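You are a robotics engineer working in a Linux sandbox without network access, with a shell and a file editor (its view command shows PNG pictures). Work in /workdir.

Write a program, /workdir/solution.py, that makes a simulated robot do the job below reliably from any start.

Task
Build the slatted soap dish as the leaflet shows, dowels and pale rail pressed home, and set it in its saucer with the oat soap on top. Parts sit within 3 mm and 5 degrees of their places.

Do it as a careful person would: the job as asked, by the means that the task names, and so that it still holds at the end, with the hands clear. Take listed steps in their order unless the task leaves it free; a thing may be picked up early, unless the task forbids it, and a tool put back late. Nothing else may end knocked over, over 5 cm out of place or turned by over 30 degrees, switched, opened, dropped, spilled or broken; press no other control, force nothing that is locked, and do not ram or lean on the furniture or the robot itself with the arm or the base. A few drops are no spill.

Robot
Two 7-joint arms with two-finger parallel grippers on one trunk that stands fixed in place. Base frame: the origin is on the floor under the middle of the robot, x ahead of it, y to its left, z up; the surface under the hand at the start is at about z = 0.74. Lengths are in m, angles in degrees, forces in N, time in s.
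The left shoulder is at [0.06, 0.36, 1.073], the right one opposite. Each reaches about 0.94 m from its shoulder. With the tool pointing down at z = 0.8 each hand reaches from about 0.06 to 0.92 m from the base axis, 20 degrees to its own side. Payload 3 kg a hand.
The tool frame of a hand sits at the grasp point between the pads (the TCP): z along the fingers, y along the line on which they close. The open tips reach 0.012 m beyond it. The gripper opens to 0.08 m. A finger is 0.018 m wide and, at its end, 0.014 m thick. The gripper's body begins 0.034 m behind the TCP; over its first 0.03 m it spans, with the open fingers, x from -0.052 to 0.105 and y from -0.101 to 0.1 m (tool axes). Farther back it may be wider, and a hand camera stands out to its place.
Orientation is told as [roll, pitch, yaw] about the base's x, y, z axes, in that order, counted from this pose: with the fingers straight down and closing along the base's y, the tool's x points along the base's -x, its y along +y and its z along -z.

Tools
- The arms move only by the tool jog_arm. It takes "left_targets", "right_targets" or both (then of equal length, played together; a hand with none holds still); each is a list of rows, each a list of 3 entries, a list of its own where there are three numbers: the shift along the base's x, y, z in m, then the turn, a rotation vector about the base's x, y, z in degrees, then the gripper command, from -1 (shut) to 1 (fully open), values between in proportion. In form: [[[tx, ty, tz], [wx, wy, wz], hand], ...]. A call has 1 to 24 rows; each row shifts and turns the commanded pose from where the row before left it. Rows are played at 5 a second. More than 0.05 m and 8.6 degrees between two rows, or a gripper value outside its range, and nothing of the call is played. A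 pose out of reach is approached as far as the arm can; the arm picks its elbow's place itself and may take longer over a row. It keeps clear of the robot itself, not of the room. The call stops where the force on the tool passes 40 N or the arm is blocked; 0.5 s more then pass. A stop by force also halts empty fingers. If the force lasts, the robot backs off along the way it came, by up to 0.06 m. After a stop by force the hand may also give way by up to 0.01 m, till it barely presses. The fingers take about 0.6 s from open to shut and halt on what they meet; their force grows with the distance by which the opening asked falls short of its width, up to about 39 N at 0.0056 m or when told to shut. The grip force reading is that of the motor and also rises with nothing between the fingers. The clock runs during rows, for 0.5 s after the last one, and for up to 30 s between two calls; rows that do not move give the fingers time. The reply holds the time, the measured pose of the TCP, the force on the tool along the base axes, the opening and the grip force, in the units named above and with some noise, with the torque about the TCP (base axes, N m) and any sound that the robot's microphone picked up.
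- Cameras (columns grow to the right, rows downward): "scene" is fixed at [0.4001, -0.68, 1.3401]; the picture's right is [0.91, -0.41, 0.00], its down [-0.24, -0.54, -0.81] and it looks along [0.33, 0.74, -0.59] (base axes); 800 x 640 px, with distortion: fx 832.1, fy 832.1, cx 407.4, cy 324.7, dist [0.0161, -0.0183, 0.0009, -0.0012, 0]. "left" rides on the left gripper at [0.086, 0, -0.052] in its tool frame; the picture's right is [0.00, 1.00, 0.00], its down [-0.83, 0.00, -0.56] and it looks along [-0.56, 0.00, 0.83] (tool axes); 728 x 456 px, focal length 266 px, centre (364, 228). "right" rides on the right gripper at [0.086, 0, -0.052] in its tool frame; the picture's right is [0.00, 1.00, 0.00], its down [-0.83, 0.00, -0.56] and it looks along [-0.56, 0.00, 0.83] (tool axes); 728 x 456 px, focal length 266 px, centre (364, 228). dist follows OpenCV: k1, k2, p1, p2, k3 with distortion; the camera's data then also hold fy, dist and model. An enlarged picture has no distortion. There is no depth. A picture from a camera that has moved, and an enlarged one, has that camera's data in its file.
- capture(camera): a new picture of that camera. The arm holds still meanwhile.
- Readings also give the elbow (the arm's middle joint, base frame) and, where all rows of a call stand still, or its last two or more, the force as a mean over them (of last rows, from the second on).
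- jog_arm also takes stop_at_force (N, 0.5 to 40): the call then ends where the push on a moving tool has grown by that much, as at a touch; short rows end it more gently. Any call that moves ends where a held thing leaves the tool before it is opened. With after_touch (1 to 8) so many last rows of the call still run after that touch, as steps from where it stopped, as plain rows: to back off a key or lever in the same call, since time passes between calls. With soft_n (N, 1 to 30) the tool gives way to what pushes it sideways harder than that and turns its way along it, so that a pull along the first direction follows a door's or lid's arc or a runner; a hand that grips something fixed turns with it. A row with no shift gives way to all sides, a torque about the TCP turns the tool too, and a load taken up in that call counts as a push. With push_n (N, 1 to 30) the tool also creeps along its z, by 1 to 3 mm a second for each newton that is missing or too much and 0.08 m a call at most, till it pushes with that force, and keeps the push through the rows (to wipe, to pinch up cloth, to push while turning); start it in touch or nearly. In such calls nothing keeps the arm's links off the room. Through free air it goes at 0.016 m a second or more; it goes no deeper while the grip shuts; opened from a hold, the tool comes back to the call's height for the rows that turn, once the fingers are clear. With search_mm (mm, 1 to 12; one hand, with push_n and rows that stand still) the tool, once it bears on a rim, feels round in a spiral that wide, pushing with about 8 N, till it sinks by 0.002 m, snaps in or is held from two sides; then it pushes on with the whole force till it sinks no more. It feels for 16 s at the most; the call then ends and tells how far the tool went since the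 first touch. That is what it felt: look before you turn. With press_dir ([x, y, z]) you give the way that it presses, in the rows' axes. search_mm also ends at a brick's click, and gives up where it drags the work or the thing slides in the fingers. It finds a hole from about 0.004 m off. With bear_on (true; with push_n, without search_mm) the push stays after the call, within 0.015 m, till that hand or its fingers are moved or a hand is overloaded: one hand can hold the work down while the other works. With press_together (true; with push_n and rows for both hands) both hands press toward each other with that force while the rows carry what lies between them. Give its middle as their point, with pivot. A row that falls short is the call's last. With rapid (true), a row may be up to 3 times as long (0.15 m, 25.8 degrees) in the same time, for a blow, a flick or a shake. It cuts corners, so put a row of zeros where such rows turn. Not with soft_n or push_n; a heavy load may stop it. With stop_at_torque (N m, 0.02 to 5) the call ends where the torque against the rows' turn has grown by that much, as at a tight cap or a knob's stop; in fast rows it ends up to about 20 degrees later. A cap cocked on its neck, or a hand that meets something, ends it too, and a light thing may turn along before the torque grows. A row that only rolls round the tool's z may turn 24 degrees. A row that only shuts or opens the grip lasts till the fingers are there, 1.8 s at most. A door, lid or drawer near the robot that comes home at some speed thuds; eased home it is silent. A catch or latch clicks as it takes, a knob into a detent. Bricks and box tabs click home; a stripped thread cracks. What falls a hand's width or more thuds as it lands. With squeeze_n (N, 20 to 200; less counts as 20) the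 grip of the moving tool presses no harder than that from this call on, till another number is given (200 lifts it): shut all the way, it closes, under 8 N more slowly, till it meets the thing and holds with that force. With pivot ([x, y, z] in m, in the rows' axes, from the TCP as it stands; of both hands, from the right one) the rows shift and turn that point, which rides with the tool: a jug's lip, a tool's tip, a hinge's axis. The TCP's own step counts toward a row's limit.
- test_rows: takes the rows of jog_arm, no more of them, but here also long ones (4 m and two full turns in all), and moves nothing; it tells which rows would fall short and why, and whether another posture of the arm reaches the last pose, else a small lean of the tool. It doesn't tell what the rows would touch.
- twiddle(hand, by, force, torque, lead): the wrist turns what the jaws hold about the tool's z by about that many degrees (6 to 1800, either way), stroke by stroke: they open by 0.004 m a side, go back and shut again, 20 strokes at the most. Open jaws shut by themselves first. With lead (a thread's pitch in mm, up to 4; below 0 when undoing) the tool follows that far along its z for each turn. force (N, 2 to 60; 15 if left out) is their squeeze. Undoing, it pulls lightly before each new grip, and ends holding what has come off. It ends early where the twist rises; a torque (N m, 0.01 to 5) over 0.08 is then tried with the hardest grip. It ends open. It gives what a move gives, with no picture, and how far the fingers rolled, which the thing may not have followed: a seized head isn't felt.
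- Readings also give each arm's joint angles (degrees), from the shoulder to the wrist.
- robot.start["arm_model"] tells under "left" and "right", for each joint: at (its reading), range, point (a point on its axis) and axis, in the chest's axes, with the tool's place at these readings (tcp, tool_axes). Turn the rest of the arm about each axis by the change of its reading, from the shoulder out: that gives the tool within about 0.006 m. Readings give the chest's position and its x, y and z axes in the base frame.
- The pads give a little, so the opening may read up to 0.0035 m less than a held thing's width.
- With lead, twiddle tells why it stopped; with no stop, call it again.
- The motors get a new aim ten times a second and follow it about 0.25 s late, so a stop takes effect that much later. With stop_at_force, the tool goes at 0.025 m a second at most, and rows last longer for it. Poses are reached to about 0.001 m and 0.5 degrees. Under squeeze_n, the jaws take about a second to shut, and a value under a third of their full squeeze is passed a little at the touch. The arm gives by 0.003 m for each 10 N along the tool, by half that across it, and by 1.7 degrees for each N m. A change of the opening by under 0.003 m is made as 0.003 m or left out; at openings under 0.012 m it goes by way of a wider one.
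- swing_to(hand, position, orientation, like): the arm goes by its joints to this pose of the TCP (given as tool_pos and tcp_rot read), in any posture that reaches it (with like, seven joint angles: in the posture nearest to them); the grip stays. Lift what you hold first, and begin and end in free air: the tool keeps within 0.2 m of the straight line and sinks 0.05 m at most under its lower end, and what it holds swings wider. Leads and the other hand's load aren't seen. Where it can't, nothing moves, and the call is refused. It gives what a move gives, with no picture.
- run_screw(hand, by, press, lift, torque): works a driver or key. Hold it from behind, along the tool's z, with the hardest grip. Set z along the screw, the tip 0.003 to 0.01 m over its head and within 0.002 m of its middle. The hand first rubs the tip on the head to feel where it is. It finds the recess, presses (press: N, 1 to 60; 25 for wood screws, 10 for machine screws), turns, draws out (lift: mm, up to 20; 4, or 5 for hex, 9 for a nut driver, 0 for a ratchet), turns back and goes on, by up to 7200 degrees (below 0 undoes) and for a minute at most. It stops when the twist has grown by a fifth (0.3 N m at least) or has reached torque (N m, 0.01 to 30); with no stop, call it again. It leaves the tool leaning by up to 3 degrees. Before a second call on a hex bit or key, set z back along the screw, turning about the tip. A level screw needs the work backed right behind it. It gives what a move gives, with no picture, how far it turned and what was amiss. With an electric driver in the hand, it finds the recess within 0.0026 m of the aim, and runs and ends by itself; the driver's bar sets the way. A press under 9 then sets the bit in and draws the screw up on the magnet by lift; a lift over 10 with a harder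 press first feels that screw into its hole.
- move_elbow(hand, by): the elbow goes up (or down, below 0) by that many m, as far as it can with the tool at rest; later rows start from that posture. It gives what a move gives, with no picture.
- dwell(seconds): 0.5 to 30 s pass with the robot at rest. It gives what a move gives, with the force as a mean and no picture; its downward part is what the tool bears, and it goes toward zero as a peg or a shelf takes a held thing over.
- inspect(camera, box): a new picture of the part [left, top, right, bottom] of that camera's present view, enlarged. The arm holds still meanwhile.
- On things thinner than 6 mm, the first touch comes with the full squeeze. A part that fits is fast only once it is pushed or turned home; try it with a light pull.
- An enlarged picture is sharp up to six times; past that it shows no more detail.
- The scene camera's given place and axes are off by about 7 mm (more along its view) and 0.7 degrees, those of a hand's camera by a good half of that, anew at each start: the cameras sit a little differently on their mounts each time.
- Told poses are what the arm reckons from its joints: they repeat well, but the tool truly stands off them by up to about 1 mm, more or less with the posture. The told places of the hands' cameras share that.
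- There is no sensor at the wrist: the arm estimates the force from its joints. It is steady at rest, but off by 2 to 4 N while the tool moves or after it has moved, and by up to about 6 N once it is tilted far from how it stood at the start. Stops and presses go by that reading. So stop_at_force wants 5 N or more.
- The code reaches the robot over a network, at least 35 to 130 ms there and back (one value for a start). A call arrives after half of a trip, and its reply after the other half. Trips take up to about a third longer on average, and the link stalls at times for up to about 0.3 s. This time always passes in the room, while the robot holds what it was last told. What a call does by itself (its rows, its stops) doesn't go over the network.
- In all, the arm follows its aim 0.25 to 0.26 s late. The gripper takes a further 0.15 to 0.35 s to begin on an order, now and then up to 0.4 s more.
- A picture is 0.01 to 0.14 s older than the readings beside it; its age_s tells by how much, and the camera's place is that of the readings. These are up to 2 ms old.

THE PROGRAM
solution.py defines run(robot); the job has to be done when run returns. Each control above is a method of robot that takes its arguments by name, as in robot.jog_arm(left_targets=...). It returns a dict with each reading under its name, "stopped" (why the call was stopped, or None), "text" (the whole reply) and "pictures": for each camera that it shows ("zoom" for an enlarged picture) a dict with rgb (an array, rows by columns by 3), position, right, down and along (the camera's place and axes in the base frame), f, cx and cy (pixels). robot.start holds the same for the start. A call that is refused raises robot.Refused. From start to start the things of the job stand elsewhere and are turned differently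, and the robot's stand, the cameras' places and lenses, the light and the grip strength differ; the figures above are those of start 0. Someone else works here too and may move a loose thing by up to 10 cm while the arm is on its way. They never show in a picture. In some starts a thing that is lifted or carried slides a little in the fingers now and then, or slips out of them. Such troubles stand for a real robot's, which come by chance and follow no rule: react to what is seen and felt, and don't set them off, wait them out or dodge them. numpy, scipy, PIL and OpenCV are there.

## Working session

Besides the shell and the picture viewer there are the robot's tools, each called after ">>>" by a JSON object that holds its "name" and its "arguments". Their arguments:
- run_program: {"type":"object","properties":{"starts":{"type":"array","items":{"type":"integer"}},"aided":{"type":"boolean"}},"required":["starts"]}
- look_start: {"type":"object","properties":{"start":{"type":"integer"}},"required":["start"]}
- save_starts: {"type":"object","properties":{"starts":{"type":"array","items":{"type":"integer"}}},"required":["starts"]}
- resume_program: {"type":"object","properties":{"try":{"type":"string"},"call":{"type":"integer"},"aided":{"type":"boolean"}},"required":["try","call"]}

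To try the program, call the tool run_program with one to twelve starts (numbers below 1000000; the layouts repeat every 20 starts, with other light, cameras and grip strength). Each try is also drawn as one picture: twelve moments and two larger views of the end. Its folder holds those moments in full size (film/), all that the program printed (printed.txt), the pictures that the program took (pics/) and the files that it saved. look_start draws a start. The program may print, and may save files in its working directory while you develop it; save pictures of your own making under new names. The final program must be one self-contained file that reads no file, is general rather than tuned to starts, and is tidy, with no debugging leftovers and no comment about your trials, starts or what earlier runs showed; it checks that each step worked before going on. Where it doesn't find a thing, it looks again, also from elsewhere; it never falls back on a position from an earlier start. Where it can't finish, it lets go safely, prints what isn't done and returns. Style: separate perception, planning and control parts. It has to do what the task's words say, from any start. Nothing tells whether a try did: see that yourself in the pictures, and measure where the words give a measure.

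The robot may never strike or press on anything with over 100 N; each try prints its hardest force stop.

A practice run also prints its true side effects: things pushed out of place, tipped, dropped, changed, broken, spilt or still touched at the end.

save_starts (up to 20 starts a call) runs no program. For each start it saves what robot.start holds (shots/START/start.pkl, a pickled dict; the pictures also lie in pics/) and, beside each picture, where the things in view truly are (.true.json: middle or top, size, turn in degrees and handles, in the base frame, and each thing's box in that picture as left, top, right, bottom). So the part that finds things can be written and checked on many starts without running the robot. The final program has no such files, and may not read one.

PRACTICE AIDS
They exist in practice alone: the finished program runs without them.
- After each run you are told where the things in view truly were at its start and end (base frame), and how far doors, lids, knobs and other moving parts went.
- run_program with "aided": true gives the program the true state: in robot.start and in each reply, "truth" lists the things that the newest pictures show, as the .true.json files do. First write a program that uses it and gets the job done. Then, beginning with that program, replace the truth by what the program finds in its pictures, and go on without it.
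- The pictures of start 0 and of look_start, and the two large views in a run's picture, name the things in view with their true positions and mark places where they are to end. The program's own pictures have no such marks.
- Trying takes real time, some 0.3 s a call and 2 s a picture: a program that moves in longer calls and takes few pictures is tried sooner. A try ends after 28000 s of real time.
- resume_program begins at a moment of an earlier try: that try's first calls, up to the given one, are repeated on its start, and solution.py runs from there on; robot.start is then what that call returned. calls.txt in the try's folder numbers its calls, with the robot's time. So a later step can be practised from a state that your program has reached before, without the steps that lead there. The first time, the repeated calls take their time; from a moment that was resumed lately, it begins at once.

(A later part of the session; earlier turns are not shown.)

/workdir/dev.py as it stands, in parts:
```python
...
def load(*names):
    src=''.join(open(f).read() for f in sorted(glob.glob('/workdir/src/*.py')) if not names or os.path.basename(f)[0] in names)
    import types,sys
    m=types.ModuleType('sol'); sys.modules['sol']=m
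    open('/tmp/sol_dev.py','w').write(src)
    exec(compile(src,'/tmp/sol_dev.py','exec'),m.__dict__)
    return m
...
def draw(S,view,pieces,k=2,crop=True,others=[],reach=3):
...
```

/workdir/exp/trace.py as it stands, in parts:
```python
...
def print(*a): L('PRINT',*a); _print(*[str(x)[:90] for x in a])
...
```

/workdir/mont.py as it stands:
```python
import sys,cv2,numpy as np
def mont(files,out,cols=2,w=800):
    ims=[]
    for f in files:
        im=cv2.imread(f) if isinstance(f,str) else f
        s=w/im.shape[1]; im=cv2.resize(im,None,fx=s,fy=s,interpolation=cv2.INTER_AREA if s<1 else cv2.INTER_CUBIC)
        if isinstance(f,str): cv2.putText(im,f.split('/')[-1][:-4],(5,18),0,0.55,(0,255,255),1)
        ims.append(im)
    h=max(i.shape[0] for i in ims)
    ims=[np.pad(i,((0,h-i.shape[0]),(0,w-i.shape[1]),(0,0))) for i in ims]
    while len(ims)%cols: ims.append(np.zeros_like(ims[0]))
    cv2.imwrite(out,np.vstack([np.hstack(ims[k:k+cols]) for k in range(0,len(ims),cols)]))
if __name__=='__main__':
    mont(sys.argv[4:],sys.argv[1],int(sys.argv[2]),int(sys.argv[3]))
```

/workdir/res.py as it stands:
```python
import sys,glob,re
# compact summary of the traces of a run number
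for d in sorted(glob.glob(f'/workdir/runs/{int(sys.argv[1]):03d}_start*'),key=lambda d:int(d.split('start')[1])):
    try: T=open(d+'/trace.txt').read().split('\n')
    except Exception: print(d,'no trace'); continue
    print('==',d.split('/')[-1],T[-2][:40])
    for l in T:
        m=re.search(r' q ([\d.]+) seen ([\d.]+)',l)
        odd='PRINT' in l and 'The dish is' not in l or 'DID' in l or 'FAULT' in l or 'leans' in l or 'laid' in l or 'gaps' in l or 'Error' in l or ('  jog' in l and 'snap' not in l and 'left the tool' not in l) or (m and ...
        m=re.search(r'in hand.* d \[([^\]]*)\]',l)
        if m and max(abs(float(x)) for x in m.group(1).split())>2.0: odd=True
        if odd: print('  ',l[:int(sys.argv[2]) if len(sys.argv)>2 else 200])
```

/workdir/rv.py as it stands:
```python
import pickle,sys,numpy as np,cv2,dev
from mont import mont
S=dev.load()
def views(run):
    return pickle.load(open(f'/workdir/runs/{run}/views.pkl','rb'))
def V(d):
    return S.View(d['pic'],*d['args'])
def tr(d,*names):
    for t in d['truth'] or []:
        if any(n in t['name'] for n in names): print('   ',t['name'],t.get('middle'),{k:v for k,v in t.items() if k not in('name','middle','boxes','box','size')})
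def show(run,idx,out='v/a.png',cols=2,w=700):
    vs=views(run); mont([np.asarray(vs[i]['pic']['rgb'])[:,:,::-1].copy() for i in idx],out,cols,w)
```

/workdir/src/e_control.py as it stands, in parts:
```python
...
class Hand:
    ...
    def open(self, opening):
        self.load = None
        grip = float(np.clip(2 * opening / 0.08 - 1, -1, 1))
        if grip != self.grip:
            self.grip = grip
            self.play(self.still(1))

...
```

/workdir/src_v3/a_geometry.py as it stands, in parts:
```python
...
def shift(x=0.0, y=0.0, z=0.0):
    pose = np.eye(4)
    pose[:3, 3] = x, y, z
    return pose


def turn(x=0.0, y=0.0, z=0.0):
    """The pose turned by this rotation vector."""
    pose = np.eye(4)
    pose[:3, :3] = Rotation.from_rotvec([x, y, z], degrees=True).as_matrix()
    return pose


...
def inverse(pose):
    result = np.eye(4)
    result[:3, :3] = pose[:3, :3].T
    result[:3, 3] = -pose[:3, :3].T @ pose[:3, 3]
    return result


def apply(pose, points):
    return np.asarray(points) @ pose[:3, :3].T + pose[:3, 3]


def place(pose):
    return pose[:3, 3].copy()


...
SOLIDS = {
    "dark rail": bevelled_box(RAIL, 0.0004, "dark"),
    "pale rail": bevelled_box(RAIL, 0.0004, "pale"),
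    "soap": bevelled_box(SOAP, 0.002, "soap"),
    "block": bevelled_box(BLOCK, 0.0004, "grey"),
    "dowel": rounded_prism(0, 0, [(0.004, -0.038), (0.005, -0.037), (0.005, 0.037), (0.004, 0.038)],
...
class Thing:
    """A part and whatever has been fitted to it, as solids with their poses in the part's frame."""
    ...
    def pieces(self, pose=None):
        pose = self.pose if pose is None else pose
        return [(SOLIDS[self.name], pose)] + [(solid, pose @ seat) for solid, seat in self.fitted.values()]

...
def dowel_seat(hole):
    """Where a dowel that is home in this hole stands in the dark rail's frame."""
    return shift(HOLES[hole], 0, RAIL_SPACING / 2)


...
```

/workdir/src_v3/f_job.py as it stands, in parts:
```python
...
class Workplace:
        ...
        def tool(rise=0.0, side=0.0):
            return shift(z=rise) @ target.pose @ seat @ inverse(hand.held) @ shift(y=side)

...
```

>>> {"name": "run_program", "arguments": {"starts": [28,23,20,21,22,24,25,26,27,29], "aided": true}}

```text
start 28: the program ran to its end; ended at 546 s after 360 calls; force stops 0; side effects: none; picture: runs/026_start28/film.png
truly, at the start (base frame, m): drip saucer middle [0.572, 0.009, 0.746], turned -81.0 degrees; dark rail middle [0.428, -0.285, 0.747], turned 126.0 degrees; oat soap middle [0.627, -0.218, 0.753], turned -68.0 degrees; slat dowel middle [0.5, 0.24, 0.783], turned 92.0 degrees; slat dowel middle [0.502, 0.2, 0.783], turned 92.0 degrees; slat dowel middle [0.54, 0.241, 0.783], turned 92.0 degrees; slat dowel middle [0.542, 0.201, 0.783], turned 92.0 degrees; slat dowel middle [0.58, 0.243, 0.783], turned 92.0 degrees; slat dowel middle [0.582, 0.203, 0.783], turned 92.0 degrees; pale rail middle [0.457, 0.077, 0.747], turned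 -83.0 degrees; dowel block middle [0.541, 0.221, 0.752], turned -88.0 degrees; honey lip balm middle [0.555, -0.382, 0.776], turned -100.0 degrees; honey lip balm middle [0.505, -0.382, 0.776], turned -25.0 degrees; leaflet middle [0.802, -0.034, 0.873], turned -89.0 degrees; rose lip balm middle [0.555, -0.428, 0.776], turned -50.0 degrees; rose lip balm middle [0.455, -0.382, 0.776], turned -125.0 degrees
truly, at the end (base frame, m): drip saucer middle [0.572, 0.009, 0.746], turned -81.0 degrees; dark rail middle [0.608, 0.014, 0.758], turned -81.0 degrees; oat soap middle [0.572, 0.009, 0.775], turned -81.0 degrees; slat dowel middle [0.574, -0.001, 0.758], turned -81.0 degrees; slat dowel middle [0.565, 0.056, 0.757], turned -81.0 degrees; slat dowel middle [0.577, -0.021, 0.758], turned -80.0 degrees; slat dowel middle [0.568, 0.037, 0.757], turned -81.0 degrees; slat dowel middle [0.58, -0.04, 0.758], turned -80.0 degrees; slat dowel middle [0.571, 0.018, 0.757], turned -80.0 degrees; pale rail middle [0.536, 0.002, 0.758], turned 99.0 degrees; mint lip balm middle [0.455, -0.428, 0.776], turned -75.0 degrees; rose lip balm middle [0.455, -0.382, 0.776], turned -125.0 degrees; mint lip balm middle [0.505, -0.428, 0.776], turned -150.0 degrees; honey lip balm middle [0.505, -0.382, 0.776], turned -25.0 degrees; rose lip balm middle [0.555, -0.428, 0.776], turned -50.0 degrees; display stand middle [0.525, -0.59, 0.766], turned -90.0 degrees
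The dish is built and lies in its saucer with the soap.

start 23: the program ran to its end; ended at 516 s after 346 calls; force stops 0; side effects: none; picture: runs/026_start23/film.png
truly, at the start (base frame, m): drip saucer middle [0.676, -0.01, 0.746], turned -92.0 degrees; dark rail middle [0.541, 0.035, 0.747], turned -131.0 degrees; oat soap middle [0.69, -0.275, 0.753], turned -103.0 degrees; slat dowel middle [0.569, 0.242, 0.783], turned 68.0 degrees; slat dowel middle [0.554, 0.204, 0.783], turned 68.0 degrees; slat dowel middle [0.607, 0.226, 0.783], turned 68.0 degrees; slat dowel middle [0.591, 0.189, 0.783], turned 68.0 degrees; slat dowel middle [0.644, 0.211, 0.783], turned 68.0 degrees; slat dowel middle [0.629, 0.174, 0.783], turned 68.0 degrees; pale rail middle [0.558, -0.216, 0.747], turned -14.0 degrees; honey lip balm middle [0.655, -0.382, 0.776], turned -100.0 degrees; honey lip balm middle [0.605, -0.382, 0.776], turned -25.0 degrees; rose lip balm middle [0.555, -0.382, 0.776], turned -125.0 degrees; rose lip balm middle [0.655, -0.428, 0.776], turned -50.0 degrees; mint lip balm middle [0.605, -0.428, 0.776], turned -150.0 degrees; dowel block middle [0.599, 0.208, 0.752], turned -112.0 degrees
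truly, at the end (base frame, m): drip saucer middle [0.676, -0.01, 0.746], turned -92.0 degrees; dark rail middle [0.714, -0.011, 0.758], turned 88.0 degrees; oat soap middle [0.678, -0.009, 0.775], turned -92.0 degrees; slat dowel middle [0.676, -0.058, 0.757], turned -92.0 degrees; slat dowel middle [0.678, 0.0, 0.757], turned -92.0 degrees; slat dowel middle [0.677, -0.019, 0.757], turned -91.0 degrees; slat dowel middle [0.679, 0.039, 0.757], turned -92.0 degrees; slat dowel middle [0.677, -0.039, 0.757], turned -92.0 degrees; slat dowel middle [0.678, 0.019, 0.757], turned -92.0 degrees; pale rail middle [0.641, -0.009, 0.758], turned -92.0 degrees; mint lip balm middle [0.555, -0.428, 0.776], turned -75.0 degrees; rose lip balm middle [0.555, -0.382, 0.776], turned -125.0 degrees; mint lip balm middle [0.605, -0.428, 0.776], turned -150.0 degrees; honey lip balm middle [0.605, -0.382, 0.776], turned -25.0 degrees; pouring block middle [0.605, -0.405, 0.75], turned -90.0 degrees; display stand middle [0.625, -0.59, 0.766], turned -90.0 degrees
The dish is built and lies in its saucer with the soap.

start 20: the program ran to its end; ended at 531 s after 365 calls; force stops 0; side effects: none; picture: runs/026_start20/film.png
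truly, at the start (base frame, m): drip saucer middle [0.709, -0.082, 0.746], turned -97.0 degrees; dark rail middle [0.507, -0.008, 0.747], turned 131.0 degrees; oat soap middle [0.706, -0.255, 0.753], turned 127.0 degrees; slat dowel middle [0.605, 0.112, 0.783], turned 103.0 degrees; slat dowel middle [0.613, 0.073, 0.783], turned 103.0 degrees; slat dowel middle [0.644, 0.121, 0.783], turned 103.0 degrees; slat dowel middle [0.653, 0.082, 0.783], turned 103.0 degrees; slat dowel middle [0.683, 0.13, 0.783], turned 103.0 degrees; slat dowel middle [0.692, 0.091, 0.783], turned 103.0 degrees; pale rail middle [0.571, -0.235, 0.747], turned 12.0 degrees; dowel block middle [0.648, 0.101, 0.752], turned -77.0 degrees; honey lip balm middle [0.655, -0.482, 0.776], turned -100.0 degrees; honey lip balm middle [0.605, -0.482, 0.776], turned -25.0 degrees; rose lip balm middle [0.555, -0.482, 0.776], turned -125.0 degrees; rose lip balm middle [0.655, -0.528, 0.776], turned -50.0 degrees; mint lip balm middle [0.605, -0.528, 0.776], turned -150.0 degrees
truly, at the end (base frame, m): drip saucer middle [0.71, -0.082, 0.746], turned -97.0 degrees; dark rail middle [0.746, -0.086, 0.757], turned -97.0 degrees; oat soap middle [0.71, -0.082, 0.775], turned 83.0 degrees; slat dowel middle [0.714, -0.053, 0.757], turned -97.0 degrees; slat dowel middle [0.716, -0.034, 0.757], turned -97.0 degrees; slat dowel middle [0.709, -0.091, 0.757], turned -97.0 degrees; slat dowel middle [0.711, -0.072, 0.757], turned -97.0 degrees; slat dowel middle [0.704, -0.13, 0.757], turned -97.0 degrees; slat dowel middle [0.706, -0.111, 0.757], turned -97.0 degrees; pale rail middle [0.673, -0.077, 0.757], turned -97.0 degrees; rose lip balm middle [0.555, -0.482, 0.776], turned -125.0 degrees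; mint lip balm middle [0.555, -0.528, 0.776], turned -75.0 degrees; honey lip balm middle [0.605, -0.482, 0.776], turned -25.0 degrees; mint lip balm middle [0.605, -0.528, 0.776], turned -150.0 degrees; pouring block middle [0.605, -0.505, 0.75], turned -90.0 degrees; honey lip balm middle [0.655, -0.482, 0.776], turned -100.0 degrees
The dish is built and lies in its saucer with the soap.

start 21: the program ran to its end; ended at 589 s after 378 calls; force stops 0; side effects: none; picture: runs/026_start21/film.png
truly, at the start (base frame, m): drip saucer middle [0.68, -0.033, 0.746], turned -170.0 degrees; dark rail middle [0.51, -0.206, 0.747], turned 69.0 degrees; oat soap middle [0.702, -0.198, 0.753], turned 144.0 degrees; slat dowel middle [0.479, 0.007, 0.783], turned 80.0 degrees; slat dowel middle [0.472, -0.032, 0.783], turned 80.0 degrees; slat dowel middle [0.518, 0.0, 0.783], turned 80.0 degrees; slat dowel middle [0.511, -0.039, 0.783], turned 80.0 degrees; slat dowel middle [0.557, -0.007, 0.783], turned 80.0 degrees; slat dowel middle [0.55, -0.046, 0.783], turned 80.0 degrees; pale rail middle [0.63, -0.321, 0.747], turned 140.0 degrees; rose lip balm middle [0.555, -0.432, 0.776], turned -125.0 degrees; honey lip balm middle [0.605, -0.432, 0.776], turned -25.0 degrees; honey lip balm middle [0.655, -0.432, 0.776], turned -100.0 degrees; mint lip balm middle [0.555, -0.478, 0.776], turned -75.0 degrees; mint lip balm middle [0.605, -0.478, 0.776], turned -150.0 degrees; pouring block middle [0.605, -0.455, 0.75], turned -90.0 degrees
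truly, at the end (base frame, m): drip saucer middle [0.68, -0.033, 0.746], turned -170.0 degrees; dark rail middle [0.674, 0.003, 0.758], turned 10.0 degrees; oat soap middle [0.681, -0.032, 0.775], turned -170.0 degrees; slat dowel middle [0.632, -0.042, 0.757], turned 10.0 degrees; slat dowel middle [0.69, -0.032, 0.757], turned 10.0 degrees; slat dowel middle [0.652, -0.039, 0.757], turned 10.0 degrees; slat dowel middle [0.709, -0.028, 0.757], turned 10.0 degrees; slat dowel middle [0.671, -0.035, 0.757], turned 10.0 degrees; slat dowel middle [0.728, -0.025, 0.758], turned 10.0 degrees; pale rail middle [0.687, -0.07, 0.758], turned 10.0 degrees; mint lip balm middle [0.555, -0.478, 0.776], turned -75.0 degrees; rose lip balm middle [0.555, -0.432, 0.776], turned -125.0 degrees; mint lip balm middle [0.605, -0.478, 0.776], turned -150.0 degrees; honey lip balm middle [0.605, -0.432, 0.776], turned -25.0 degrees; pouring block middle [0.605, -0.455, 0.75], turned -90.0 degrees; rose lip balm middle [0.655, -0.478, 0.776], turned -50.0 degrees
fit the pale rail: the pale rail slipped out of the right hand
The dish is built and lies in its saucer with the soap.

start 22: the program ran to its end; ended at 551 s after 345 calls; force stops 0; side effects: none; picture: runs/026_start22/film.png
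truly, at the start (base frame, m): drip saucer middle [0.638, -0.077, 0.746], turned -85.0 degrees; dark rail middle [0.455, -0.052, 0.747], turned -107.0 degrees; oat soap middle [0.51, -0.199, 0.753], turned -67.0 degrees; slat dowel middle [0.581, 0.154, 0.783], turned 80.0 degrees; slat dowel middle [0.574, 0.115, 0.783], turned 80.0 degrees; slat dowel middle [0.621, 0.147, 0.783], turned 80.0 degrees; slat dowel middle [0.614, 0.108, 0.783], turned 80.0 degrees; slat dowel middle [0.66, 0.14, 0.783], turned 80.0 degrees; slat dowel middle [0.653, 0.101, 0.783], turned 80.0 degrees; pale rail middle [0.614, -0.362, 0.747], turned 10.0 degrees; dowel block middle [0.617, 0.128, 0.752], turned -100.0 degrees; rose lip balm middle [0.555, -0.432, 0.776], turned -125.0 degrees; honey lip balm middle [0.605, -0.432, 0.776], turned -25.0 degrees; honey lip balm middle [0.655, -0.432, 0.776], turned -100.0 degrees; mint lip balm middle [0.555, -0.478, 0.776], turned -75.0 degrees; mint lip balm middle [0.605, -0.478, 0.776], turned -150.0 degrees
truly, at the end (base frame, m): drip saucer middle [0.638, -0.077, 0.746], turned -85.0 degrees; dark rail middle [0.675, -0.074, 0.758], turned 94.0 degrees; oat soap middle [0.638, -0.076, 0.775], turned -86.0 degrees; slat dowel middle [0.638, -0.066, 0.757], turned -86.0 degrees; slat dowel middle [0.636, -0.027, 0.757], turned -86.0 degrees; slat dowel middle [0.641, -0.105, 0.757], turned -86.0 degrees; slat dowel middle [0.637, -0.047, 0.757], turned -86.0 degrees; slat dowel middle [0.642, -0.125, 0.757], turned -86.0 degrees; slat dowel middle [0.64, -0.086, 0.757], turned -86.0 degrees; pale rail middle [0.602, -0.078, 0.758], turned -86.0 degrees; mint lip balm middle [0.555, -0.478, 0.776], turned -75.0 degrees; rose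 lip balm middle [0.555, -0.432, 0.776], turned -125.0 degrees; mint lip balm middle [0.605, -0.478, 0.776], turned -150.0 degrees; honey lip balm middle [0.605, -0.432, 0.776], turned -25.0 degrees; pouring block middle [0.605, -0.455, 0.75], turned -90.0 degrees; rose lip balm middle [0.655, -0.478, 0.776], turned -50.0 degrees
The dish is built and lies in its saucer with the soap.

start 24: the program ran to its end; ended at 488 s after 333 calls; force stops 0; side effects: none; picture: runs/026_start24/film.png
truly, at the start (base frame, m): drip saucer middle [0.683, -0.033, 0.746], turned -78.0 degrees; dark rail middle [0.494, -0.02, 0.747], turned 2.0 degrees; oat soap middle [0.561, -0.157, 0.753], turned 92.0 degrees; slat dowel middle [0.66, 0.189, 0.783], turned 67.0 degrees; slat dowel middle [0.645, 0.152, 0.783], turned 67.0 degrees; slat dowel middle [0.697, 0.174, 0.783], turned 67.0 degrees; slat dowel middle [0.681, 0.137, 0.783], turned 67.0 degrees; slat dowel middle [0.734, 0.158, 0.783], turned 67.0 degrees; slat dowel middle [0.718, 0.121, 0.783], turned 67.0 degrees; pale rail middle [0.488, -0.304, 0.747], turned 9.0 degrees; dowel block middle [0.689, 0.155, 0.752], turned -113.0 degrees; rose lip balm middle [0.555, -0.432, 0.776], turned -125.0 degrees; honey lip balm middle [0.605, -0.432, 0.776], turned -25.0 degrees; mint lip balm middle [0.555, -0.478, 0.776], turned -75.0 degrees; honey lip balm middle [0.655, -0.432, 0.776], turned -100.0 degrees; pouring block middle [0.605, -0.455, 0.75], turned -90.0 degrees
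truly, at the end (base frame, m): drip saucer middle [0.683, -0.033, 0.746], turned -78.0 degrees; dark rail middle [0.718, -0.026, 0.758], turned 101.0 degrees; oat soap middle [0.683, -0.032, 0.775], turned 101.0 degrees; slat dowel middle [0.684, -0.043, 0.757], turned 101.0 degrees; slat dowel middle [0.673, 0.014, 0.757], turned 101.0 degrees; slat dowel middle [0.688, -0.062, 0.757], turned 101.0 degrees; slat dowel middle [0.677, -0.005, 0.757], turned 101.0 degrees; slat dowel middle [0.692, -0.081, 0.757], turned 101.0 degrees; slat dowel middle [0.681, -0.024, 0.757], turned 101.0 degrees; pale rail middle [0.647, -0.041, 0.758], turned 101.0 degrees; mint lip balm middle [0.555, -0.478, 0.776], turned -75.0 degrees; rose lip balm middle [0.555, -0.432, 0.776], turned -125.0 degrees; mint lip balm middle [0.605, -0.478, 0.776], turned -150.0 degrees; honey lip balm middle [0.605, -0.432, 0.776], turned -25.0 degrees; pouring block middle [0.605, -0.455, 0.75], turned -90.0 degrees; rose lip balm middle [0.655, -0.478, 0.776], turned -50.0 degrees
The dish is built and lies in its saucer with the soap.

start 25: the program ran to its end; ended at 566 s after 356 calls; force stops 0; side effects: none; picture: runs/026_start25/film.png
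truly, at the start (base frame, m): drip saucer middle [0.587, -0.054, 0.746], turned 39.0 degrees; dark rail middle [0.411, 0.005, 0.747], turned -22.0 degrees; oat soap middle [0.601, -0.26, 0.753], turned -122.0 degrees; slat dowel middle [0.397, 0.122, 0.783], turned 91.0 degrees; slat dowel middle [0.398, 0.082, 0.783], turned 91.0 degrees; slat dowel middle [0.437, 0.123, 0.783], turned 91.0 degrees; slat dowel middle [0.438, 0.083, 0.783], turned 91.0 degrees; slat dowel middle [0.477, 0.123, 0.783], turned 91.0 degrees; slat dowel middle [0.478, 0.083, 0.783], turned 91.0 degrees; pale rail middle [0.408, -0.17, 0.747], turned 40.0 degrees; honey lip balm middle [0.605, -0.382, 0.776], turned -100.0 degrees; honey lip balm middle [0.555, -0.382, 0.776], turned -25.0 degrees; rose lip balm middle [0.505, -0.382, 0.776], turned -125.0 degrees; dowel block middle [0.437, 0.103, 0.752], turned -89.0 degrees; rose lip balm middle [0.605, -0.428, 0.776], turned -50.0 degrees; mint lip balm middle [0.555, -0.428, 0.776], turned -150.0 degrees
truly, at the end (base frame, m): drip saucer middle [0.59, -0.113, 0.746], turned 38.0 degrees; dark rail middle [0.613, -0.141, 0.758], turned 38.0 degrees; oat soap middle [0.591, -0.112, 0.775], turned -142.0 degrees; slat dowel middle [0.599, -0.107, 0.757], turned -140.0 degrees; slat dowel middle [0.552, -0.142, 0.757], turned -142.0 degrees; slat dowel middle [0.614, -0.095, 0.757], turned -141.0 degrees; slat dowel middle [0.568, -0.13, 0.757], turned -142.0 degrees; slat dowel middle [0.629, -0.083, 0.757], turned -141.0 degrees; slat dowel middle [0.583, -0.118, 0.757], turned -142.0 degrees; pale rail middle [0.568, -0.084, 0.758], turned -142.0 degrees; mint lip balm middle [0.505, -0.428, 0.776], turned -75.0 degrees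; rose lip balm middle [0.505, -0.382, 0.776], turned -125.0 degrees; mint lip balm middle [0.555, -0.428, 0.776], turned -150.0 degrees; honey lip balm middle [0.555, -0.382, 0.776], turned -25.0 degrees; pouring block middle [0.555, -0.405, 0.75], turned -90.0 degrees; rose lip balm middle [0.605, -0.428, 0.776], turned -50.0 degrees
lay the dish in the saucer: the saucer is not where it was
The dish is built and lies in its saucer with the soap.

start 26: the program ran to its end; ended at 466 s after 316 calls; force stops 0; side effects: none; picture: runs/026_start26/film.png
truly, at the start (base frame, m): drip saucer middle [0.447, -0.187, 0.746], turned -100.0 degrees; dark rail middle [0.433, 0.216, 0.747], turned 58.0 degrees; oat soap middle [0.654, -0.067, 0.753], turned -66.0 degrees; slat dowel middle [0.585, 0.198, 0.783], turned 72.0 degrees; slat dowel middle [0.573, 0.16, 0.783], turned 72.0 degrees; slat dowel middle [0.623, 0.186, 0.783], turned 72.0 degrees; slat dowel middle [0.611, 0.148, 0.783], turned 72.0 degrees; slat dowel middle [0.661, 0.174, 0.783], turned 72.0 degrees; slat dowel middle [0.649, 0.136, 0.783], turned 72.0 degrees; pale rail middle [0.496, 0.052, 0.747], turned -148.0 degrees; honey lip balm middle [0.555, -0.332, 0.776], turned -25.0 degrees; rose lip balm middle [0.505, -0.332, 0.776], turned -125.0 degrees; dowel block middle [0.617, 0.167, 0.752], turned -108.0 degrees; honey lip balm middle [0.605, -0.332, 0.776], turned -100.0 degrees; mint lip balm middle [0.555, -0.378, 0.776], turned -150.0 degrees; mint lip balm middle [0.505, -0.378, 0.776], turned -75.0 degrees
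truly, at the end (base frame, m): drip saucer middle [0.447, -0.187, 0.746], turned -100.0 degrees; dark rail middle [0.483, -0.193, 0.757], turned -99.0 degrees; oat soap middle [0.448, -0.186, 0.775], turned -100.0 degrees; slat dowel middle [0.452, -0.158, 0.757], turned -99.0 degrees; slat dowel middle [0.455, -0.139, 0.757], turned -99.0 degrees; slat dowel middle [0.446, -0.196, 0.757], turned -99.0 degrees; slat dowel middle [0.449, -0.177, 0.757], turned -100.0 degrees; slat dowel middle [0.439, -0.235, 0.757], turned -100.0 degrees; slat dowel middle [0.443, -0.216, 0.757], turned -99.0 degrees; pale rail middle [0.411, -0.181, 0.757], turned 81.0 degrees; mint lip balm middle [0.505, -0.378, 0.776], turned -75.0 degrees; rose lip balm middle [0.505, -0.332, 0.776], turned -125.0 degrees; mint lip balm middle [0.555, -0.378, 0.776], turned -150.0 degrees; display stand middle [0.575, -0.54, 0.766], turned -90.0 degrees; honey lip balm middle [0.555, -0.332, 0.776], turned -25.0 degrees; rose lip balm middle [0.605, -0.378, 0.776], turned -50.0 degrees
The dish is built and lies in its saucer with the soap.

start 27: the program ran to its end; ended at 557 s after 367 calls; force stops 0; side effects: none; picture: runs/026_start27/film.png
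truly, at the start (base frame, m): drip saucer middle [0.623, 0.001, 0.746], turned 105.0 degrees; dark rail middle [0.488, -0.166, 0.747], turned -34.0 degrees; oat soap middle [0.707, -0.212, 0.753], turned -71.0 degrees; slat dowel middle [0.607, 0.193, 0.783], turned 103.0 degrees; slat dowel middle [0.617, 0.154, 0.783], turned 103.0 degrees; slat dowel middle [0.646, 0.202, 0.783], turned 103.0 degrees; slat dowel middle [0.655, 0.163, 0.783], turned 103.0 degrees; slat dowel middle [0.685, 0.211, 0.783], turned 103.0 degrees; slat dowel middle [0.694, 0.172, 0.783], turned 103.0 degrees; pale rail middle [0.623, -0.275, 0.747], turned 96.0 degrees; dowel block middle [0.651, 0.182, 0.752], turned -77.0 degrees; honey lip balm middle [0.655, -0.382, 0.776], turned -100.0 degrees; honey lip balm middle [0.605, -0.382, 0.776], turned -25.0 degrees; rose lip balm middle [0.555, -0.382, 0.776], turned -125.0 degrees; rose lip balm middle [0.655, -0.428, 0.776], turned -50.0 degrees; mint lip balm middle [0.605, -0.428, 0.776], turned -150.0 degrees
truly, at the end (base frame, m): drip saucer middle [0.623, 0.001, 0.746], turned 105.0 degrees; dark rail middle [0.657, 0.011, 0.757], turned 105.0 degrees; oat soap middle [0.622, 0.001, 0.775], turned -74.0 degrees; slat dowel middle [0.619, 0.011, 0.757], turned -74.0 degrees; slat dowel middle [0.609, 0.048, 0.757], turned -75.0 degrees; slat dowel middle [0.63, -0.027, 0.757], turned -74.0 degrees; slat dowel middle [0.614, 0.03, 0.757], turned -74.0 degrees; slat dowel middle [0.635, -0.045, 0.757], turned -74.0 degrees; slat dowel middle [0.625, -0.008, 0.757], turned -75.0 degrees; pale rail middle [0.587, -0.008, 0.757], turned 105.0 degrees; mint lip balm middle [0.555, -0.428, 0.776], turned -75.0 degrees; rose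 lip balm middle [0.555, -0.382, 0.776], turned -125.0 degrees; mint lip balm middle [0.605, -0.428, 0.776], turned -150.0 degrees; honey lip balm middle [0.605, -0.382, 0.776], turned -25.0 degrees; pouring block middle [0.605, -0.405, 0.75], turned -90.0 degrees; display stand middle [0.625, -0.59, 0.766], turned -90.0 degrees
The dish is built and lies in its saucer with the soap.

start 29: the program ran to its end; ended at 575 s after 391 calls; force stops 0; side effects: none; picture: runs/026_start29/film.png
truly, at the start (base frame, m): drip saucer middle [0.567, -0.049, 0.746], turned -97.0 degrees; dark rail middle [0.401, 0.155, 0.747], turned 98.0 degrees; oat soap middle [0.356, -0.097, 0.753], turned 116.0 degrees; slat dowel middle [0.489, 0.249, 0.783], turned 86.0 degrees; slat dowel middle [0.486, 0.209, 0.783], turned 86.0 degrees; slat dowel middle [0.529, 0.246, 0.783], turned 86.0 degrees; slat dowel middle [0.526, 0.206, 0.783], turned 86.0 degrees; slat dowel middle [0.569, 0.244, 0.783], turned 86.0 degrees; slat dowel middle [0.566, 0.204, 0.783], turned 86.0 degrees; pale rail middle [0.527, -0.223, 0.747], turned 108.0 degrees; dowel block middle [0.528, 0.226, 0.752], turned -94.0 degrees; leaflet middle [0.792, -0.032, 0.873], turned -101.0 degrees; honey lip balm middle [0.555, -0.382, 0.776], turned -100.0 degrees; rose lip balm middle [0.555, -0.428, 0.776], turned -50.0 degrees
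truly, at the end (base frame, m): drip saucer middle [0.567, -0.049, 0.746], turned -97.0 degrees; dark rail middle [0.604, -0.054, 0.758], turned -97.0 degrees; oat soap middle [0.568, -0.049, 0.775], turned 82.0 degrees; slat dowel middle [0.571, -0.02, 0.757], turned -97.0 degrees; slat dowel middle [0.574, -0.001, 0.757], turned -97.0 degrees; slat dowel middle [0.566, -0.059, 0.757], turned -97.0 degrees; slat dowel middle [0.569, -0.039, 0.757], turned -97.0 degrees; slat dowel middle [0.562, -0.098, 0.758], turned -97.0 degrees; slat dowel middle [0.564, -0.078, 0.757], turned -97.0 degrees; pale rail middle [0.531, -0.045, 0.758], turned -97.0 degrees; mint lip balm middle [0.455, -0.428, 0.776], turned -75.0 degrees; rose lip balm middle [0.455, -0.382, 0.776], turned -125.0 degrees; mint lip balm middle [0.505, -0.428, 0.776], turned -150.0 degrees; honey lip balm middle [0.505, -0.382, 0.776], turned -25.0 degrees; rose lip balm middle [0.555, -0.428, 0.776], turned -50.0 degrees; display stand middle [0.525, -0.59, 0.766], turned -90.0 degrees
fit dowel 5: the dowel does not go into its hole
The dish is built and lies in its saucer with the soap.
```

```bash
cd /workdir; python3 res.py 26 150 | grep -v "leans\|gaps\|hand_over\|look_again" | cut -c1-150 | head -70; grep -B22 "does not go into" runs/026_start29/trace.txt | grep -v elbow | cut -c1-250
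```

```text
== 026_start20 [365 531s] cpu 28.624340159
   [295 437s]   DID put_away []
   [330 483s]   laid [0.0006 0.1038] [ 0.1746 44.3064]
   [362 524s]   laid [0.0005 0.0186] [0.0005 0.2049]
== 026_start21 [378 589s] cpu 36.963012244000005
   [62 131s]   DID move_aside ['pale rail']
   [251 385s] PRINT fit the pale rail: the pale rail slipped out of the right hand
   [343 540s]   laid [0.001  0.1301] [ 0.1671 45.6384]
   [374 581s]   laid [0.0011 0.1171] [0.0015 0.3043]
== 026_start22 [345 551s] cpu 31.465614269
   [51 121s]   DID drag_clear ['pale rail']
   [51 121s]   DID make_room ['pale rail']
   [51 121s]   DID move_aside ['pale rail']
   [314 505s]   laid [0.001  1.1471] [ 0.1792 19.6145]
   [342 544s]   laid [0.001  1.0673] [0.0007 0.0426]
== 026_start23 [346 516s] cpu 28.812670481999998
   [109 184s]   locate dark rail v 22 [0.5494 0.045  0.7475] -131.4 d [ 9.4 10.7 -0.3] q 0.54 seen 0.76
   [299 447s]   laid [0.0014 0.323 ] [ 0.2667 11.7585]
   [314 470s]   DID drag_clear ['soap']
   [314 470s]   DID make_room ['soap']
   [314 470s]   DID move_aside ['soap']
   [342 507s]   laid [0.0012 0.1479] [0.0006 0.5616]
== 026_start24 [333 488s] cpu 28.381529571
   [303 446s]   laid [0.0003 0.1665] [0.175 9.024]
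   [330 481s]   laid [0.0005 0.1374] [0.001  0.4589]
== 026_start25 [356 566s] cpu 36.429712578
   [288 459s]   locate saucer v 42 [ 0.5859 -0.0548  0.7465] 39.0 d [0. 0. 0.] q 0.0 seen 0.71
   [288 459s]   locate saucer v 42 [ 0.5872 -0.0552  0.7465] 39.5 d [ 1.3 -0.4  0.5] q 0.0 seen 0.69
   [288 459s] PRINT lay the dish in the saucer: the saucer is not where it was
   [323 521s]   laid [0.0006 0.2763] [ 0.1496 19.8606]
   [353 559s]   laid [0.0004 0.3073] [0.0002 0.2569]
== 026_start26 [316 466s] cpu 27.213965278
   [282 420s]   laid [0.0001 0.0958] [ 0.2404 33.1398]
   [312 458s]   laid [0.0001 0.0244] [0.0008 0.6989]
== 026_start27 [367 557s] cpu 26.903233216
   [195 293s]   in hand dowel v 30 [ 0.1 -0.1 34.4] d [ 0.2 -0.2  9.9 -0.1 -0.   0. ] q 1.0 seen 0.73
   [229 331s]   DID press_dowel [0, (0.0, 0.0)]
   [251 367s]   DID press_dowel [np.int64(0), array([0.0019, 0.0001])]
   [336 513s]   laid [0.001  0.4752] [0.2312 3.9601]
   [363 547s]   laid [0.0008 0.5017] [0.0004 0.3576]
== 026_start28 [360 546s] cpu 31.980246783000002
   [56 119s]   DID move_aside ['dark rail']
   [301 455s]   in hand dark rail v 42 [ 0.5 -0.1 22.3] d [ 0.2  0.5  3.9 -0.4 -0.   0.2] q 0.92 seen 3.16
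   [326 486s]   laid [0.001  0.1938] [ 0.2329 12.4664]
   [357 539s]   laid [0.0008 0.3323] [0.0007 0.4403]
== 026_start29 [391 575s] cpu 34.044851388
   [205 294s] PRINT fit dowel 5: the dowel does not go into its hole
   [251 368s]   DID press_dowel [1, (0.0, 0.0)]
   [339 510s]   in hand dark rail v 51 [-0.3 -0.7 21.2] d [ 0.2 -1.1  2.5  0.4 -0.1  0. ] q 0.93 seen 2.75
   [359 532s]   laid [0.0002 0.0882] [ 0.2181 33.2039]
   [388 568s]   laid [0.0002 0.1391] [0.0006 0.304 ]
[135 213s]   locate dark rail v 25 [0.4017 0.1526 0.7475] -82.1 d [ 0.1 -0.   0. ] q 0.78 seen 0.96
[135 213s]   locate dark rail v 25 [0.4017 0.1526 0.7475] -82.1 d [ 0.1 -0.   0. ] q 0.79 seen 0.96
[150 228s]   jog left [0.4004 0.1622 0.808 ] op 0.01 F [-1.5, 0.7, 17.5]  ['heard: snap']
[152 230s]   press 10.7:-1(0.4,-0.2) 8.3:1(0.4,-0.2) 7.2:3(0.4,-0.6) 6.3:5(0.1,-0.2) 5.6:8(0.2,-0.2) 4.8:11(0.1,-0.1) 4.4:16(0.2,0.1) 2.2:16(0.3,-0.0) 0.1:18(0.5,-0.4)S -0.1:22(0.7,-0.4) -0.1:24(0.6,-0.5)
[157 236s]   locate dowel v 26 [0.567  0.2035 0.783 ] -75.0 d [ 0.1 -0.2 -0. ] q 0.97 seen 0.67
[160 241s]   take left dowel [0.5665 0.2034 0.8068] yaw -75 op 0.01 31.8
[164 246s]   in hand dowel v 27 [ 0.2  0.4 24. ] d [ 0.3  0.   0.2  0.  -0.1  0. ] q 1.0 seen 0.83
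[164 246s]   locate dark rail v 27 [0.4023 0.1528 0.7475] -82.6 d [ 0.6  0.1 -0.5] q 0.95 seen 0.85
[166 248s]   in hand dowel v 28 [-0.5  0.6 23.8] d [-0.6  0.2 -0.2 -0.1  0.  -0. ] q 1.0 seen 0.83
[166 248s]   locate dark rail v 28 [0.4023 0.1526 0.7475] -82.6 d [-0.  -0.2  0. ] q 0.85 seen 0.81
[174 257s]   press 10.1:-1(-0.2,0.4) 8.9:2(-0.1,0.2) 8.9:7(-0.3,0.1) 8.9:12(-0.3,0.0)
[179 265s]   in hand dowel v 29 [-1.8  0.5 24.4] d [-1.3 -0.1  0.7 -0.  -1.1 -0. ] q 1.0 seen 0.83
[179 265s]   locate dark rail v 29 [0.4015 0.1543 0.7475] -82.3 d [-0.8  1.6  0.3] q 0.9 seen 0.87
[181 267s]   in hand dowel v 30 [-2.2  0.6 24.4] d [-0.4  0.1  0.  -0.1 -0.2 -0. ] q 1.0 seen 0.83
[181 267s]   locate dark rail v 30 [0.4016 0.1541 0.7475] -82.1 d [ 0.1 -0.2  0.2] q 0.86 seen 0.78
[191 277s]   press 9.8:-1(0.3,0.0) 8.1:0(0.3,-0.3) 8.0:6(0.6,-0.4) 8.0:11(0.4,-0.2)
[196 284s]   in hand dowel v 31 [-2.6  0.2 24.3] d [-0.4 -0.4  1.  -0.  -1.2 -0. ] q 0.98 seen 0.81
[196 284s]   locate dark rail v 31 [0.4016 0.1559 0.7475] -82.8 d [-0.   1.8 -0.7] q 0.94 seen 0.85
[198 286s]   in hand dowel v 32 [-3.3  0.6 24.5] d [-0.7  0.3  0.2 -0.1 -0.4 -0. ] q 1.0 seen 0.81
[198 286s]   locate dark rail v 32 [0.4018 0.1557 0.7475] -82.8 d [ 0.2 -0.2 -0. ] q 0.83 seen 0.76
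[198 286s]   locate dark rail v 32 [0.4018 0.1557 0.7475] -82.8 d [ 0.2 -0.2 -0. ] q 0.83 seen 0.76
[204 293s]   press 10.3:-1(0.2,0.1) 7.8:-1(0.1,0.1) 7.5:4(0.4,0.0) 7.5:13(0.3,-0.1)
[205 294s] PRINT fit dowel 5: the dowel does not go into its hole
```

```bash
cd /workdir && sed -n '/does not go into/,$p' runs/026_start29/trace.txt | grep -v "elbow\|search" | cut -c1-220 | head -14; cat > t.py <<'E'
from rv import *
vs=views('026_start29')
for i in (18,21,24,25,27,28,29,30,31,32):
    d=vs[i]; tool=d['args'][0]
    out=[]
    for t in d['truth'] or []:
        if 'slat' in t['name']:
            c=S.apply(S.inverse(tool),np.array(t['centre']))
            if np.linalg.norm(c[:2])<0.008 and c[2]<0.05: out.append(((c*1000).round(1),t['tilt']))
        if 'dark' in t['name']: out.append((t['centre'],t['yaw']))
    print(i,out, S.place(tool))
ims=[]
for i,held,fp in ((25,(0.2,.4,24),(0.4017,0.1526,-82.1)),(28,(-0.5,.6,23.8),(0.4023,0.1526,-82.6))):
    v=V(vs[i]); fr=S.Thing('dark rail',S.shift(fp[0],fp[1],0.7475)@S.turn(z=fp[2]))
    for h in range(5,2 if i==25 else 1,-1): fr.fitted[h]=(S.SOLIDS['dowel'],S.dowel_seat(h))
    dw=S.Thing('dowel',v.tool@S.shift(*np.array(held)/1000))
    ims.append(dev.draw(S,v,fr.pieces()+dw.pieces(),k=2,crop=False)[:,500:1000])
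mont(ims,'v/a.png',2,500)
E
python3 t.py
```

```text
[205 294s] PRINT fit dowel 5: the dowel does not go into its hole
[217 317s]   DID look_again []
[222 336s]   in hand dowel v 37 [-3.7  0.5 24.1] d [-0.4 -0.1  1.1  0.  -1.3  0. ] q 0.99 seen 0.81
[222 336s]   locate dark rail v 37 [0.4021 0.1567 0.7475] -82.9 d [ 0.3  1.1 -0.1] q 0.94 seen 0.91
[224 338s]   in hand dowel v 38 [-4.6  0.5 24.4] d [-0.9 -0.   0.3 -0.  -0.6 -0. ] q 1.0 seen 0.81
[224 338s]   locate dark rail v 38 [0.4019 0.1565 0.7475] -83.0 d [-0.2 -0.2 -0.1] q 0.86 seen 0.76
[233 348s]   press 10.4:-0(0.1,-0.1) 7.9:-1(-0.1,0.2) 6.6:2(-0.0,0.2) 5.4:3(-0.0,0.0) 4.5:8(0.6,-0.2) 3.7:9(0.6,-0.5) 3.6:10(0.5,-0.4) 3.1:12(0.6,-0.3)
[238 353s]   locate dark rail v 39 [0.4023 0.1572 0.7475] -83.1 d [ 0.4  0.7 -0.1] q 0.91 seen 1.45
[241 358s]   take left dark rail [0.399  0.1862 0.8087] yaw -83 op 0.0099 31.9
[246 362s]   jog left [0.3993 0.1863 0.8042] op 0.0099 F [-1.0, 1.8, 15.6]  ['heard: snap']
[247 363s]   press 3.9:6(0.1,-0.1) 3.9:11(0.3,0.1) 3.2:15(0.0,0.4) 1.0:16(0.2,0.0) -0.5:16(0.3,0.1)S -0.5:22(0.4,0.0)
[251 368s]   DID press_dowel [1, (0.0, 0.0)]
[254 372s]   locate dowel v 40 [0.5697 0.2436 0.783 ] -75.1 d [-1.5 -0.4 -0.1] q 0.99 seen 0.67
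[257 377s]   take left dowel [0.5694 0.2438 0.807 ] yaw -75 op 0.01 32.6
18 [([0.4, 0.154, 0.747], 98.0), (array([ 1.1, -0. , 23.4]), 0)] [0.4253 0.1279 0.8464]
21 [([0.401, 0.153, 0.747], 98.0), (array([ 0.7,  0.2, 24.1]), 0)] [0.423  0.1461 0.8471]
24 [([0.402, 0.153, 0.747], 98.0), (array([ 0.6,  0. , 23.8]), 0)] [0.4191 0.1654 0.8468]
25 [([0.402, 0.153, 0.747], 98.0), (array([ 0.8,  0.7, 24.1]), 0)] [0.4203 0.1652 0.8221]
27 [([0.402, 0.153, 0.747], 97.0), (array([-0.1, -0.1, 23.9]), 0)] [0.4169 0.1841 0.8469]
28 [([0.402, 0.153, 0.747], 97.0), (array([-0.1,  0.6, 24.2]), 0)] [0.4183 0.1838 0.8222]
29 [([0.401, 0.154, 0.747], 98.0), (array([-0.8,  0.6, 23.6]), 2)] [0.4171 0.1845 0.8466]
30 [([0.401, 0.154, 0.747], 98.0), (array([-0.9,  0.5, 23.7]), 2)] [0.4163 0.1874 0.8227]
31 [([0.402, 0.156, 0.747], 97.0), (array([-1.7, -0. , 24.1]), 3)] [0.4168 0.1871 0.8461]
32 [([0.402, 0.156, 0.747], 97.0), (array([-1.5, -0.1, 23.7]), 1)] [0.417  0.1893 0.8227]
```

View /workdir/v/a.png

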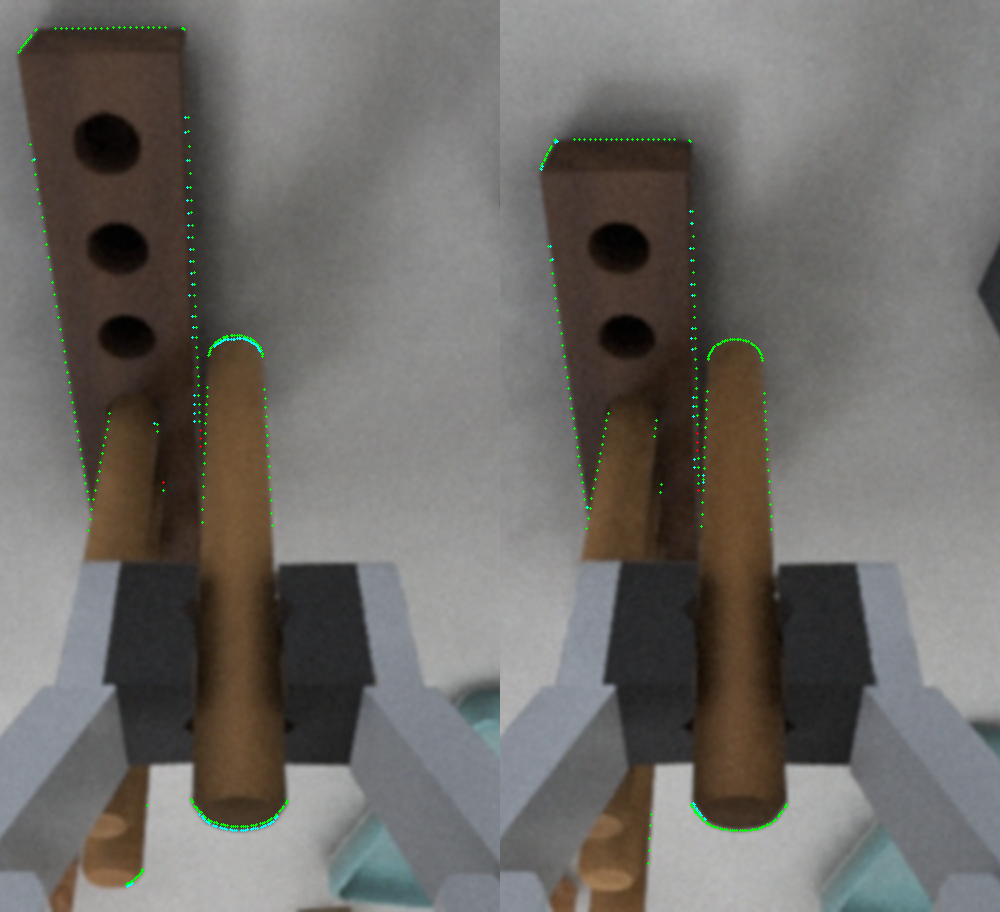

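```bash
cd /workdir && cat > t.py <<'E'
from rv import *
for run in ('026_start29','026_start24'):
  vs=views(run)
  for i in range(14,34):
    d=vs[i]; v=V(d)
    c=S.inverse(v.tool)@v.told
    r=S.Rotation.from_matrix(c[:3,:3]).as_rotvec(degrees=True)
    print(run[-2:],i,(S.place(c)*1000).round(1),round(v.focal),{k:round(x,2) for k,x in d['pic'].items() if k=='age_s'},r.round(2))
E
python3 t.py | head -40; python3 -c "
import pickle;s=pickle.load(open('/workdir/shots/0/start.pkl','rb'));print(s['pictures']['left'].keys())"
```

```text
29 14 [ 86.1   0.4 -52.2] 266 {'age_s': 0.05} [-26.88 -26.8   87.12]
29 15 [ 86.    0.5 -52.4] 378 {'age_s': 0.02} [-26.78 -26.71  87.2 ]
29 16 [ 86.1   0.4 -52.3] 378 {'age_s': 0.03} [-26.79 -26.76  87.11]
29 17 [ 86.    0.3 -52.2] 266 {'age_s': 0.05} [-26.87 -26.82  87.07]
29 18 [ 86.4   0.3 -52.2] 378 {'age_s': 0.05} [-26.82 -26.77  87.16]
29 19 [ 86.4   0.5 -52.4] 378 {'age_s': 0.04} [-26.82 -26.73  87.17]
29 20 [ 86.    0.5 -52.3] 266 {'age_s': 0.05} [-26.82 -26.83  87.16]
29 21 [ 86.3   0.7 -52. ] 378 {'age_s': 0.05} [-26.82 -26.78  87.1 ]
29 22 [ 86.2   0.6 -51.9] 378 {'age_s': 0.05} [-26.78 -26.79  87.14]
29 23 [ 86.    0.2 -52.2] 266 {'age_s': 0.04} [-26.8  -26.79  87.11]
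29 24 [ 86.2   0.7 -52.3] 378 {'age_s': 0.05} [-26.78 -26.71  87.17]
29 25 [ 86.1   0.3 -52.1] 378 {'age_s': 0.04} [-26.88 -26.74  87.1 ]
29 26 [ 86.    0.5 -52. ] 266 {'age_s': 0.04} [-26.79 -26.72  87.21]
29 27 [ 86.5   0.4 -51.9] 378 {'age_s': 0.03} [-26.8  -26.77  87.08]
29 28 [ 86.2   0.6 -52.2] 378 {'age_s': 0.03} [-26.83 -26.76  87.14]
29 29 [ 86.4   0.6 -52. ] 378 {'age_s': 0.03} [-26.85 -26.75  87.16]
29 30 [ 86.3   0.6 -52.2] 378 {'age_s': 0.05} [-26.81 -26.69  87.19]
29 31 [ 86.6   0.3 -52.1] 378 {'age_s': 0.03} [-26.77 -26.71  87.2 ]
29 32 [ 86.2   0.5 -52. ] 378 {'age_s': 0.04} [-26.83 -26.73  87.17]
29 33 [ 85.8   0.  -52. ] 266 {'age_s': 0.03} [-26.87 -26.82  87.12]
24 14 [ 87.   -0.4 -52.1] 266 {'age_s': 0.03} [-26.79 -26.68  87.13]
24 15 [ 86.8  -0.5 -52.1] 378 {'age_s': 0.03} [-26.74 -26.67  87.11]
24 16 [ 86.7  -0.7 -52. ] 378 {'age_s': 0.03} [-26.75 -26.64  87.12]
24 17 [ 86.6  -0.5 -52.3] 266 {'age_s': 0.03} [-26.78 -26.61  87.19]
24 18 [ 86.8  -0.8 -52.2] 378 {'age_s': 0.04} [-26.7  -26.59  87.11]
24 19 [ 86.8  -0.7 -51.8] 378 {'age_s': 0.04} [-26.72 -26.73  87.16]
24 20 [ 87.2  -0.4 -52. ] 266 {'age_s': 0.04} [-26.88 -26.66  87.19]
24 21 [ 86.8  -0.3 -52.2] 378 {'age_s': 0.04} [-26.73 -26.65  87.17]
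24 22 [ 86.8  -0.7 -52.3] 378 {'age_s': 0.01} [-26.68 -26.65  87.18]
24 23 [ 86.6  -0.4 -52.4] 266 {'age_s': 0.02} [-26.78 -26.58  87.15]
24 24 [ 86.6  -0.6 -52.1] 378 {'age_s': 0.02} [-26.75 -26.69  87.15]
24 25 [ 86.5  -0.7 -52. ] 378 {'age_s': 0.02} [-26.72 -26.69  87.07]
24 26 [ 86.9  -0.5 -51.9] 266 {'age_s': 0.04} [-26.82 -26.64  87.12]
24 27 [ 86.8  -0.7 -51.8] 378 {'age_s': 0.04} [-26.75 -26.63  87.17]
24 28 [ 86.8  -0.6 -52.4] 378 {'age_s': 0.01} [-26.76 -26.61  87.19]
24 29 [ 86.9  -0.5 -52.3] 266 {'age_s': 0.04} [-26.9  -26.65  87.16]
24 30 [ 86.7  -0.7 -52.5] 378 {'age_s': 0.03} [-26.73 -26.67  87.16]
24 31 [ 86.7  -0.7 -52.6] 378 {'age_s': 0.03} [-26.72 -26.62  87.14]
24 32 [ 87.2   0.1 -52.2] 266 {'age_s': 0.03} [-26.94 -26.78  87.1 ]
24 33 [ 86.5  -0.7 -51.9] 266 {'age_s': 0.03} [-26.81 -26.7   87.14]
dict_keys(['position', 'right', 'down', 'along', 'f', 'cx', 'cy', 'age_s', 'rgb'])
```

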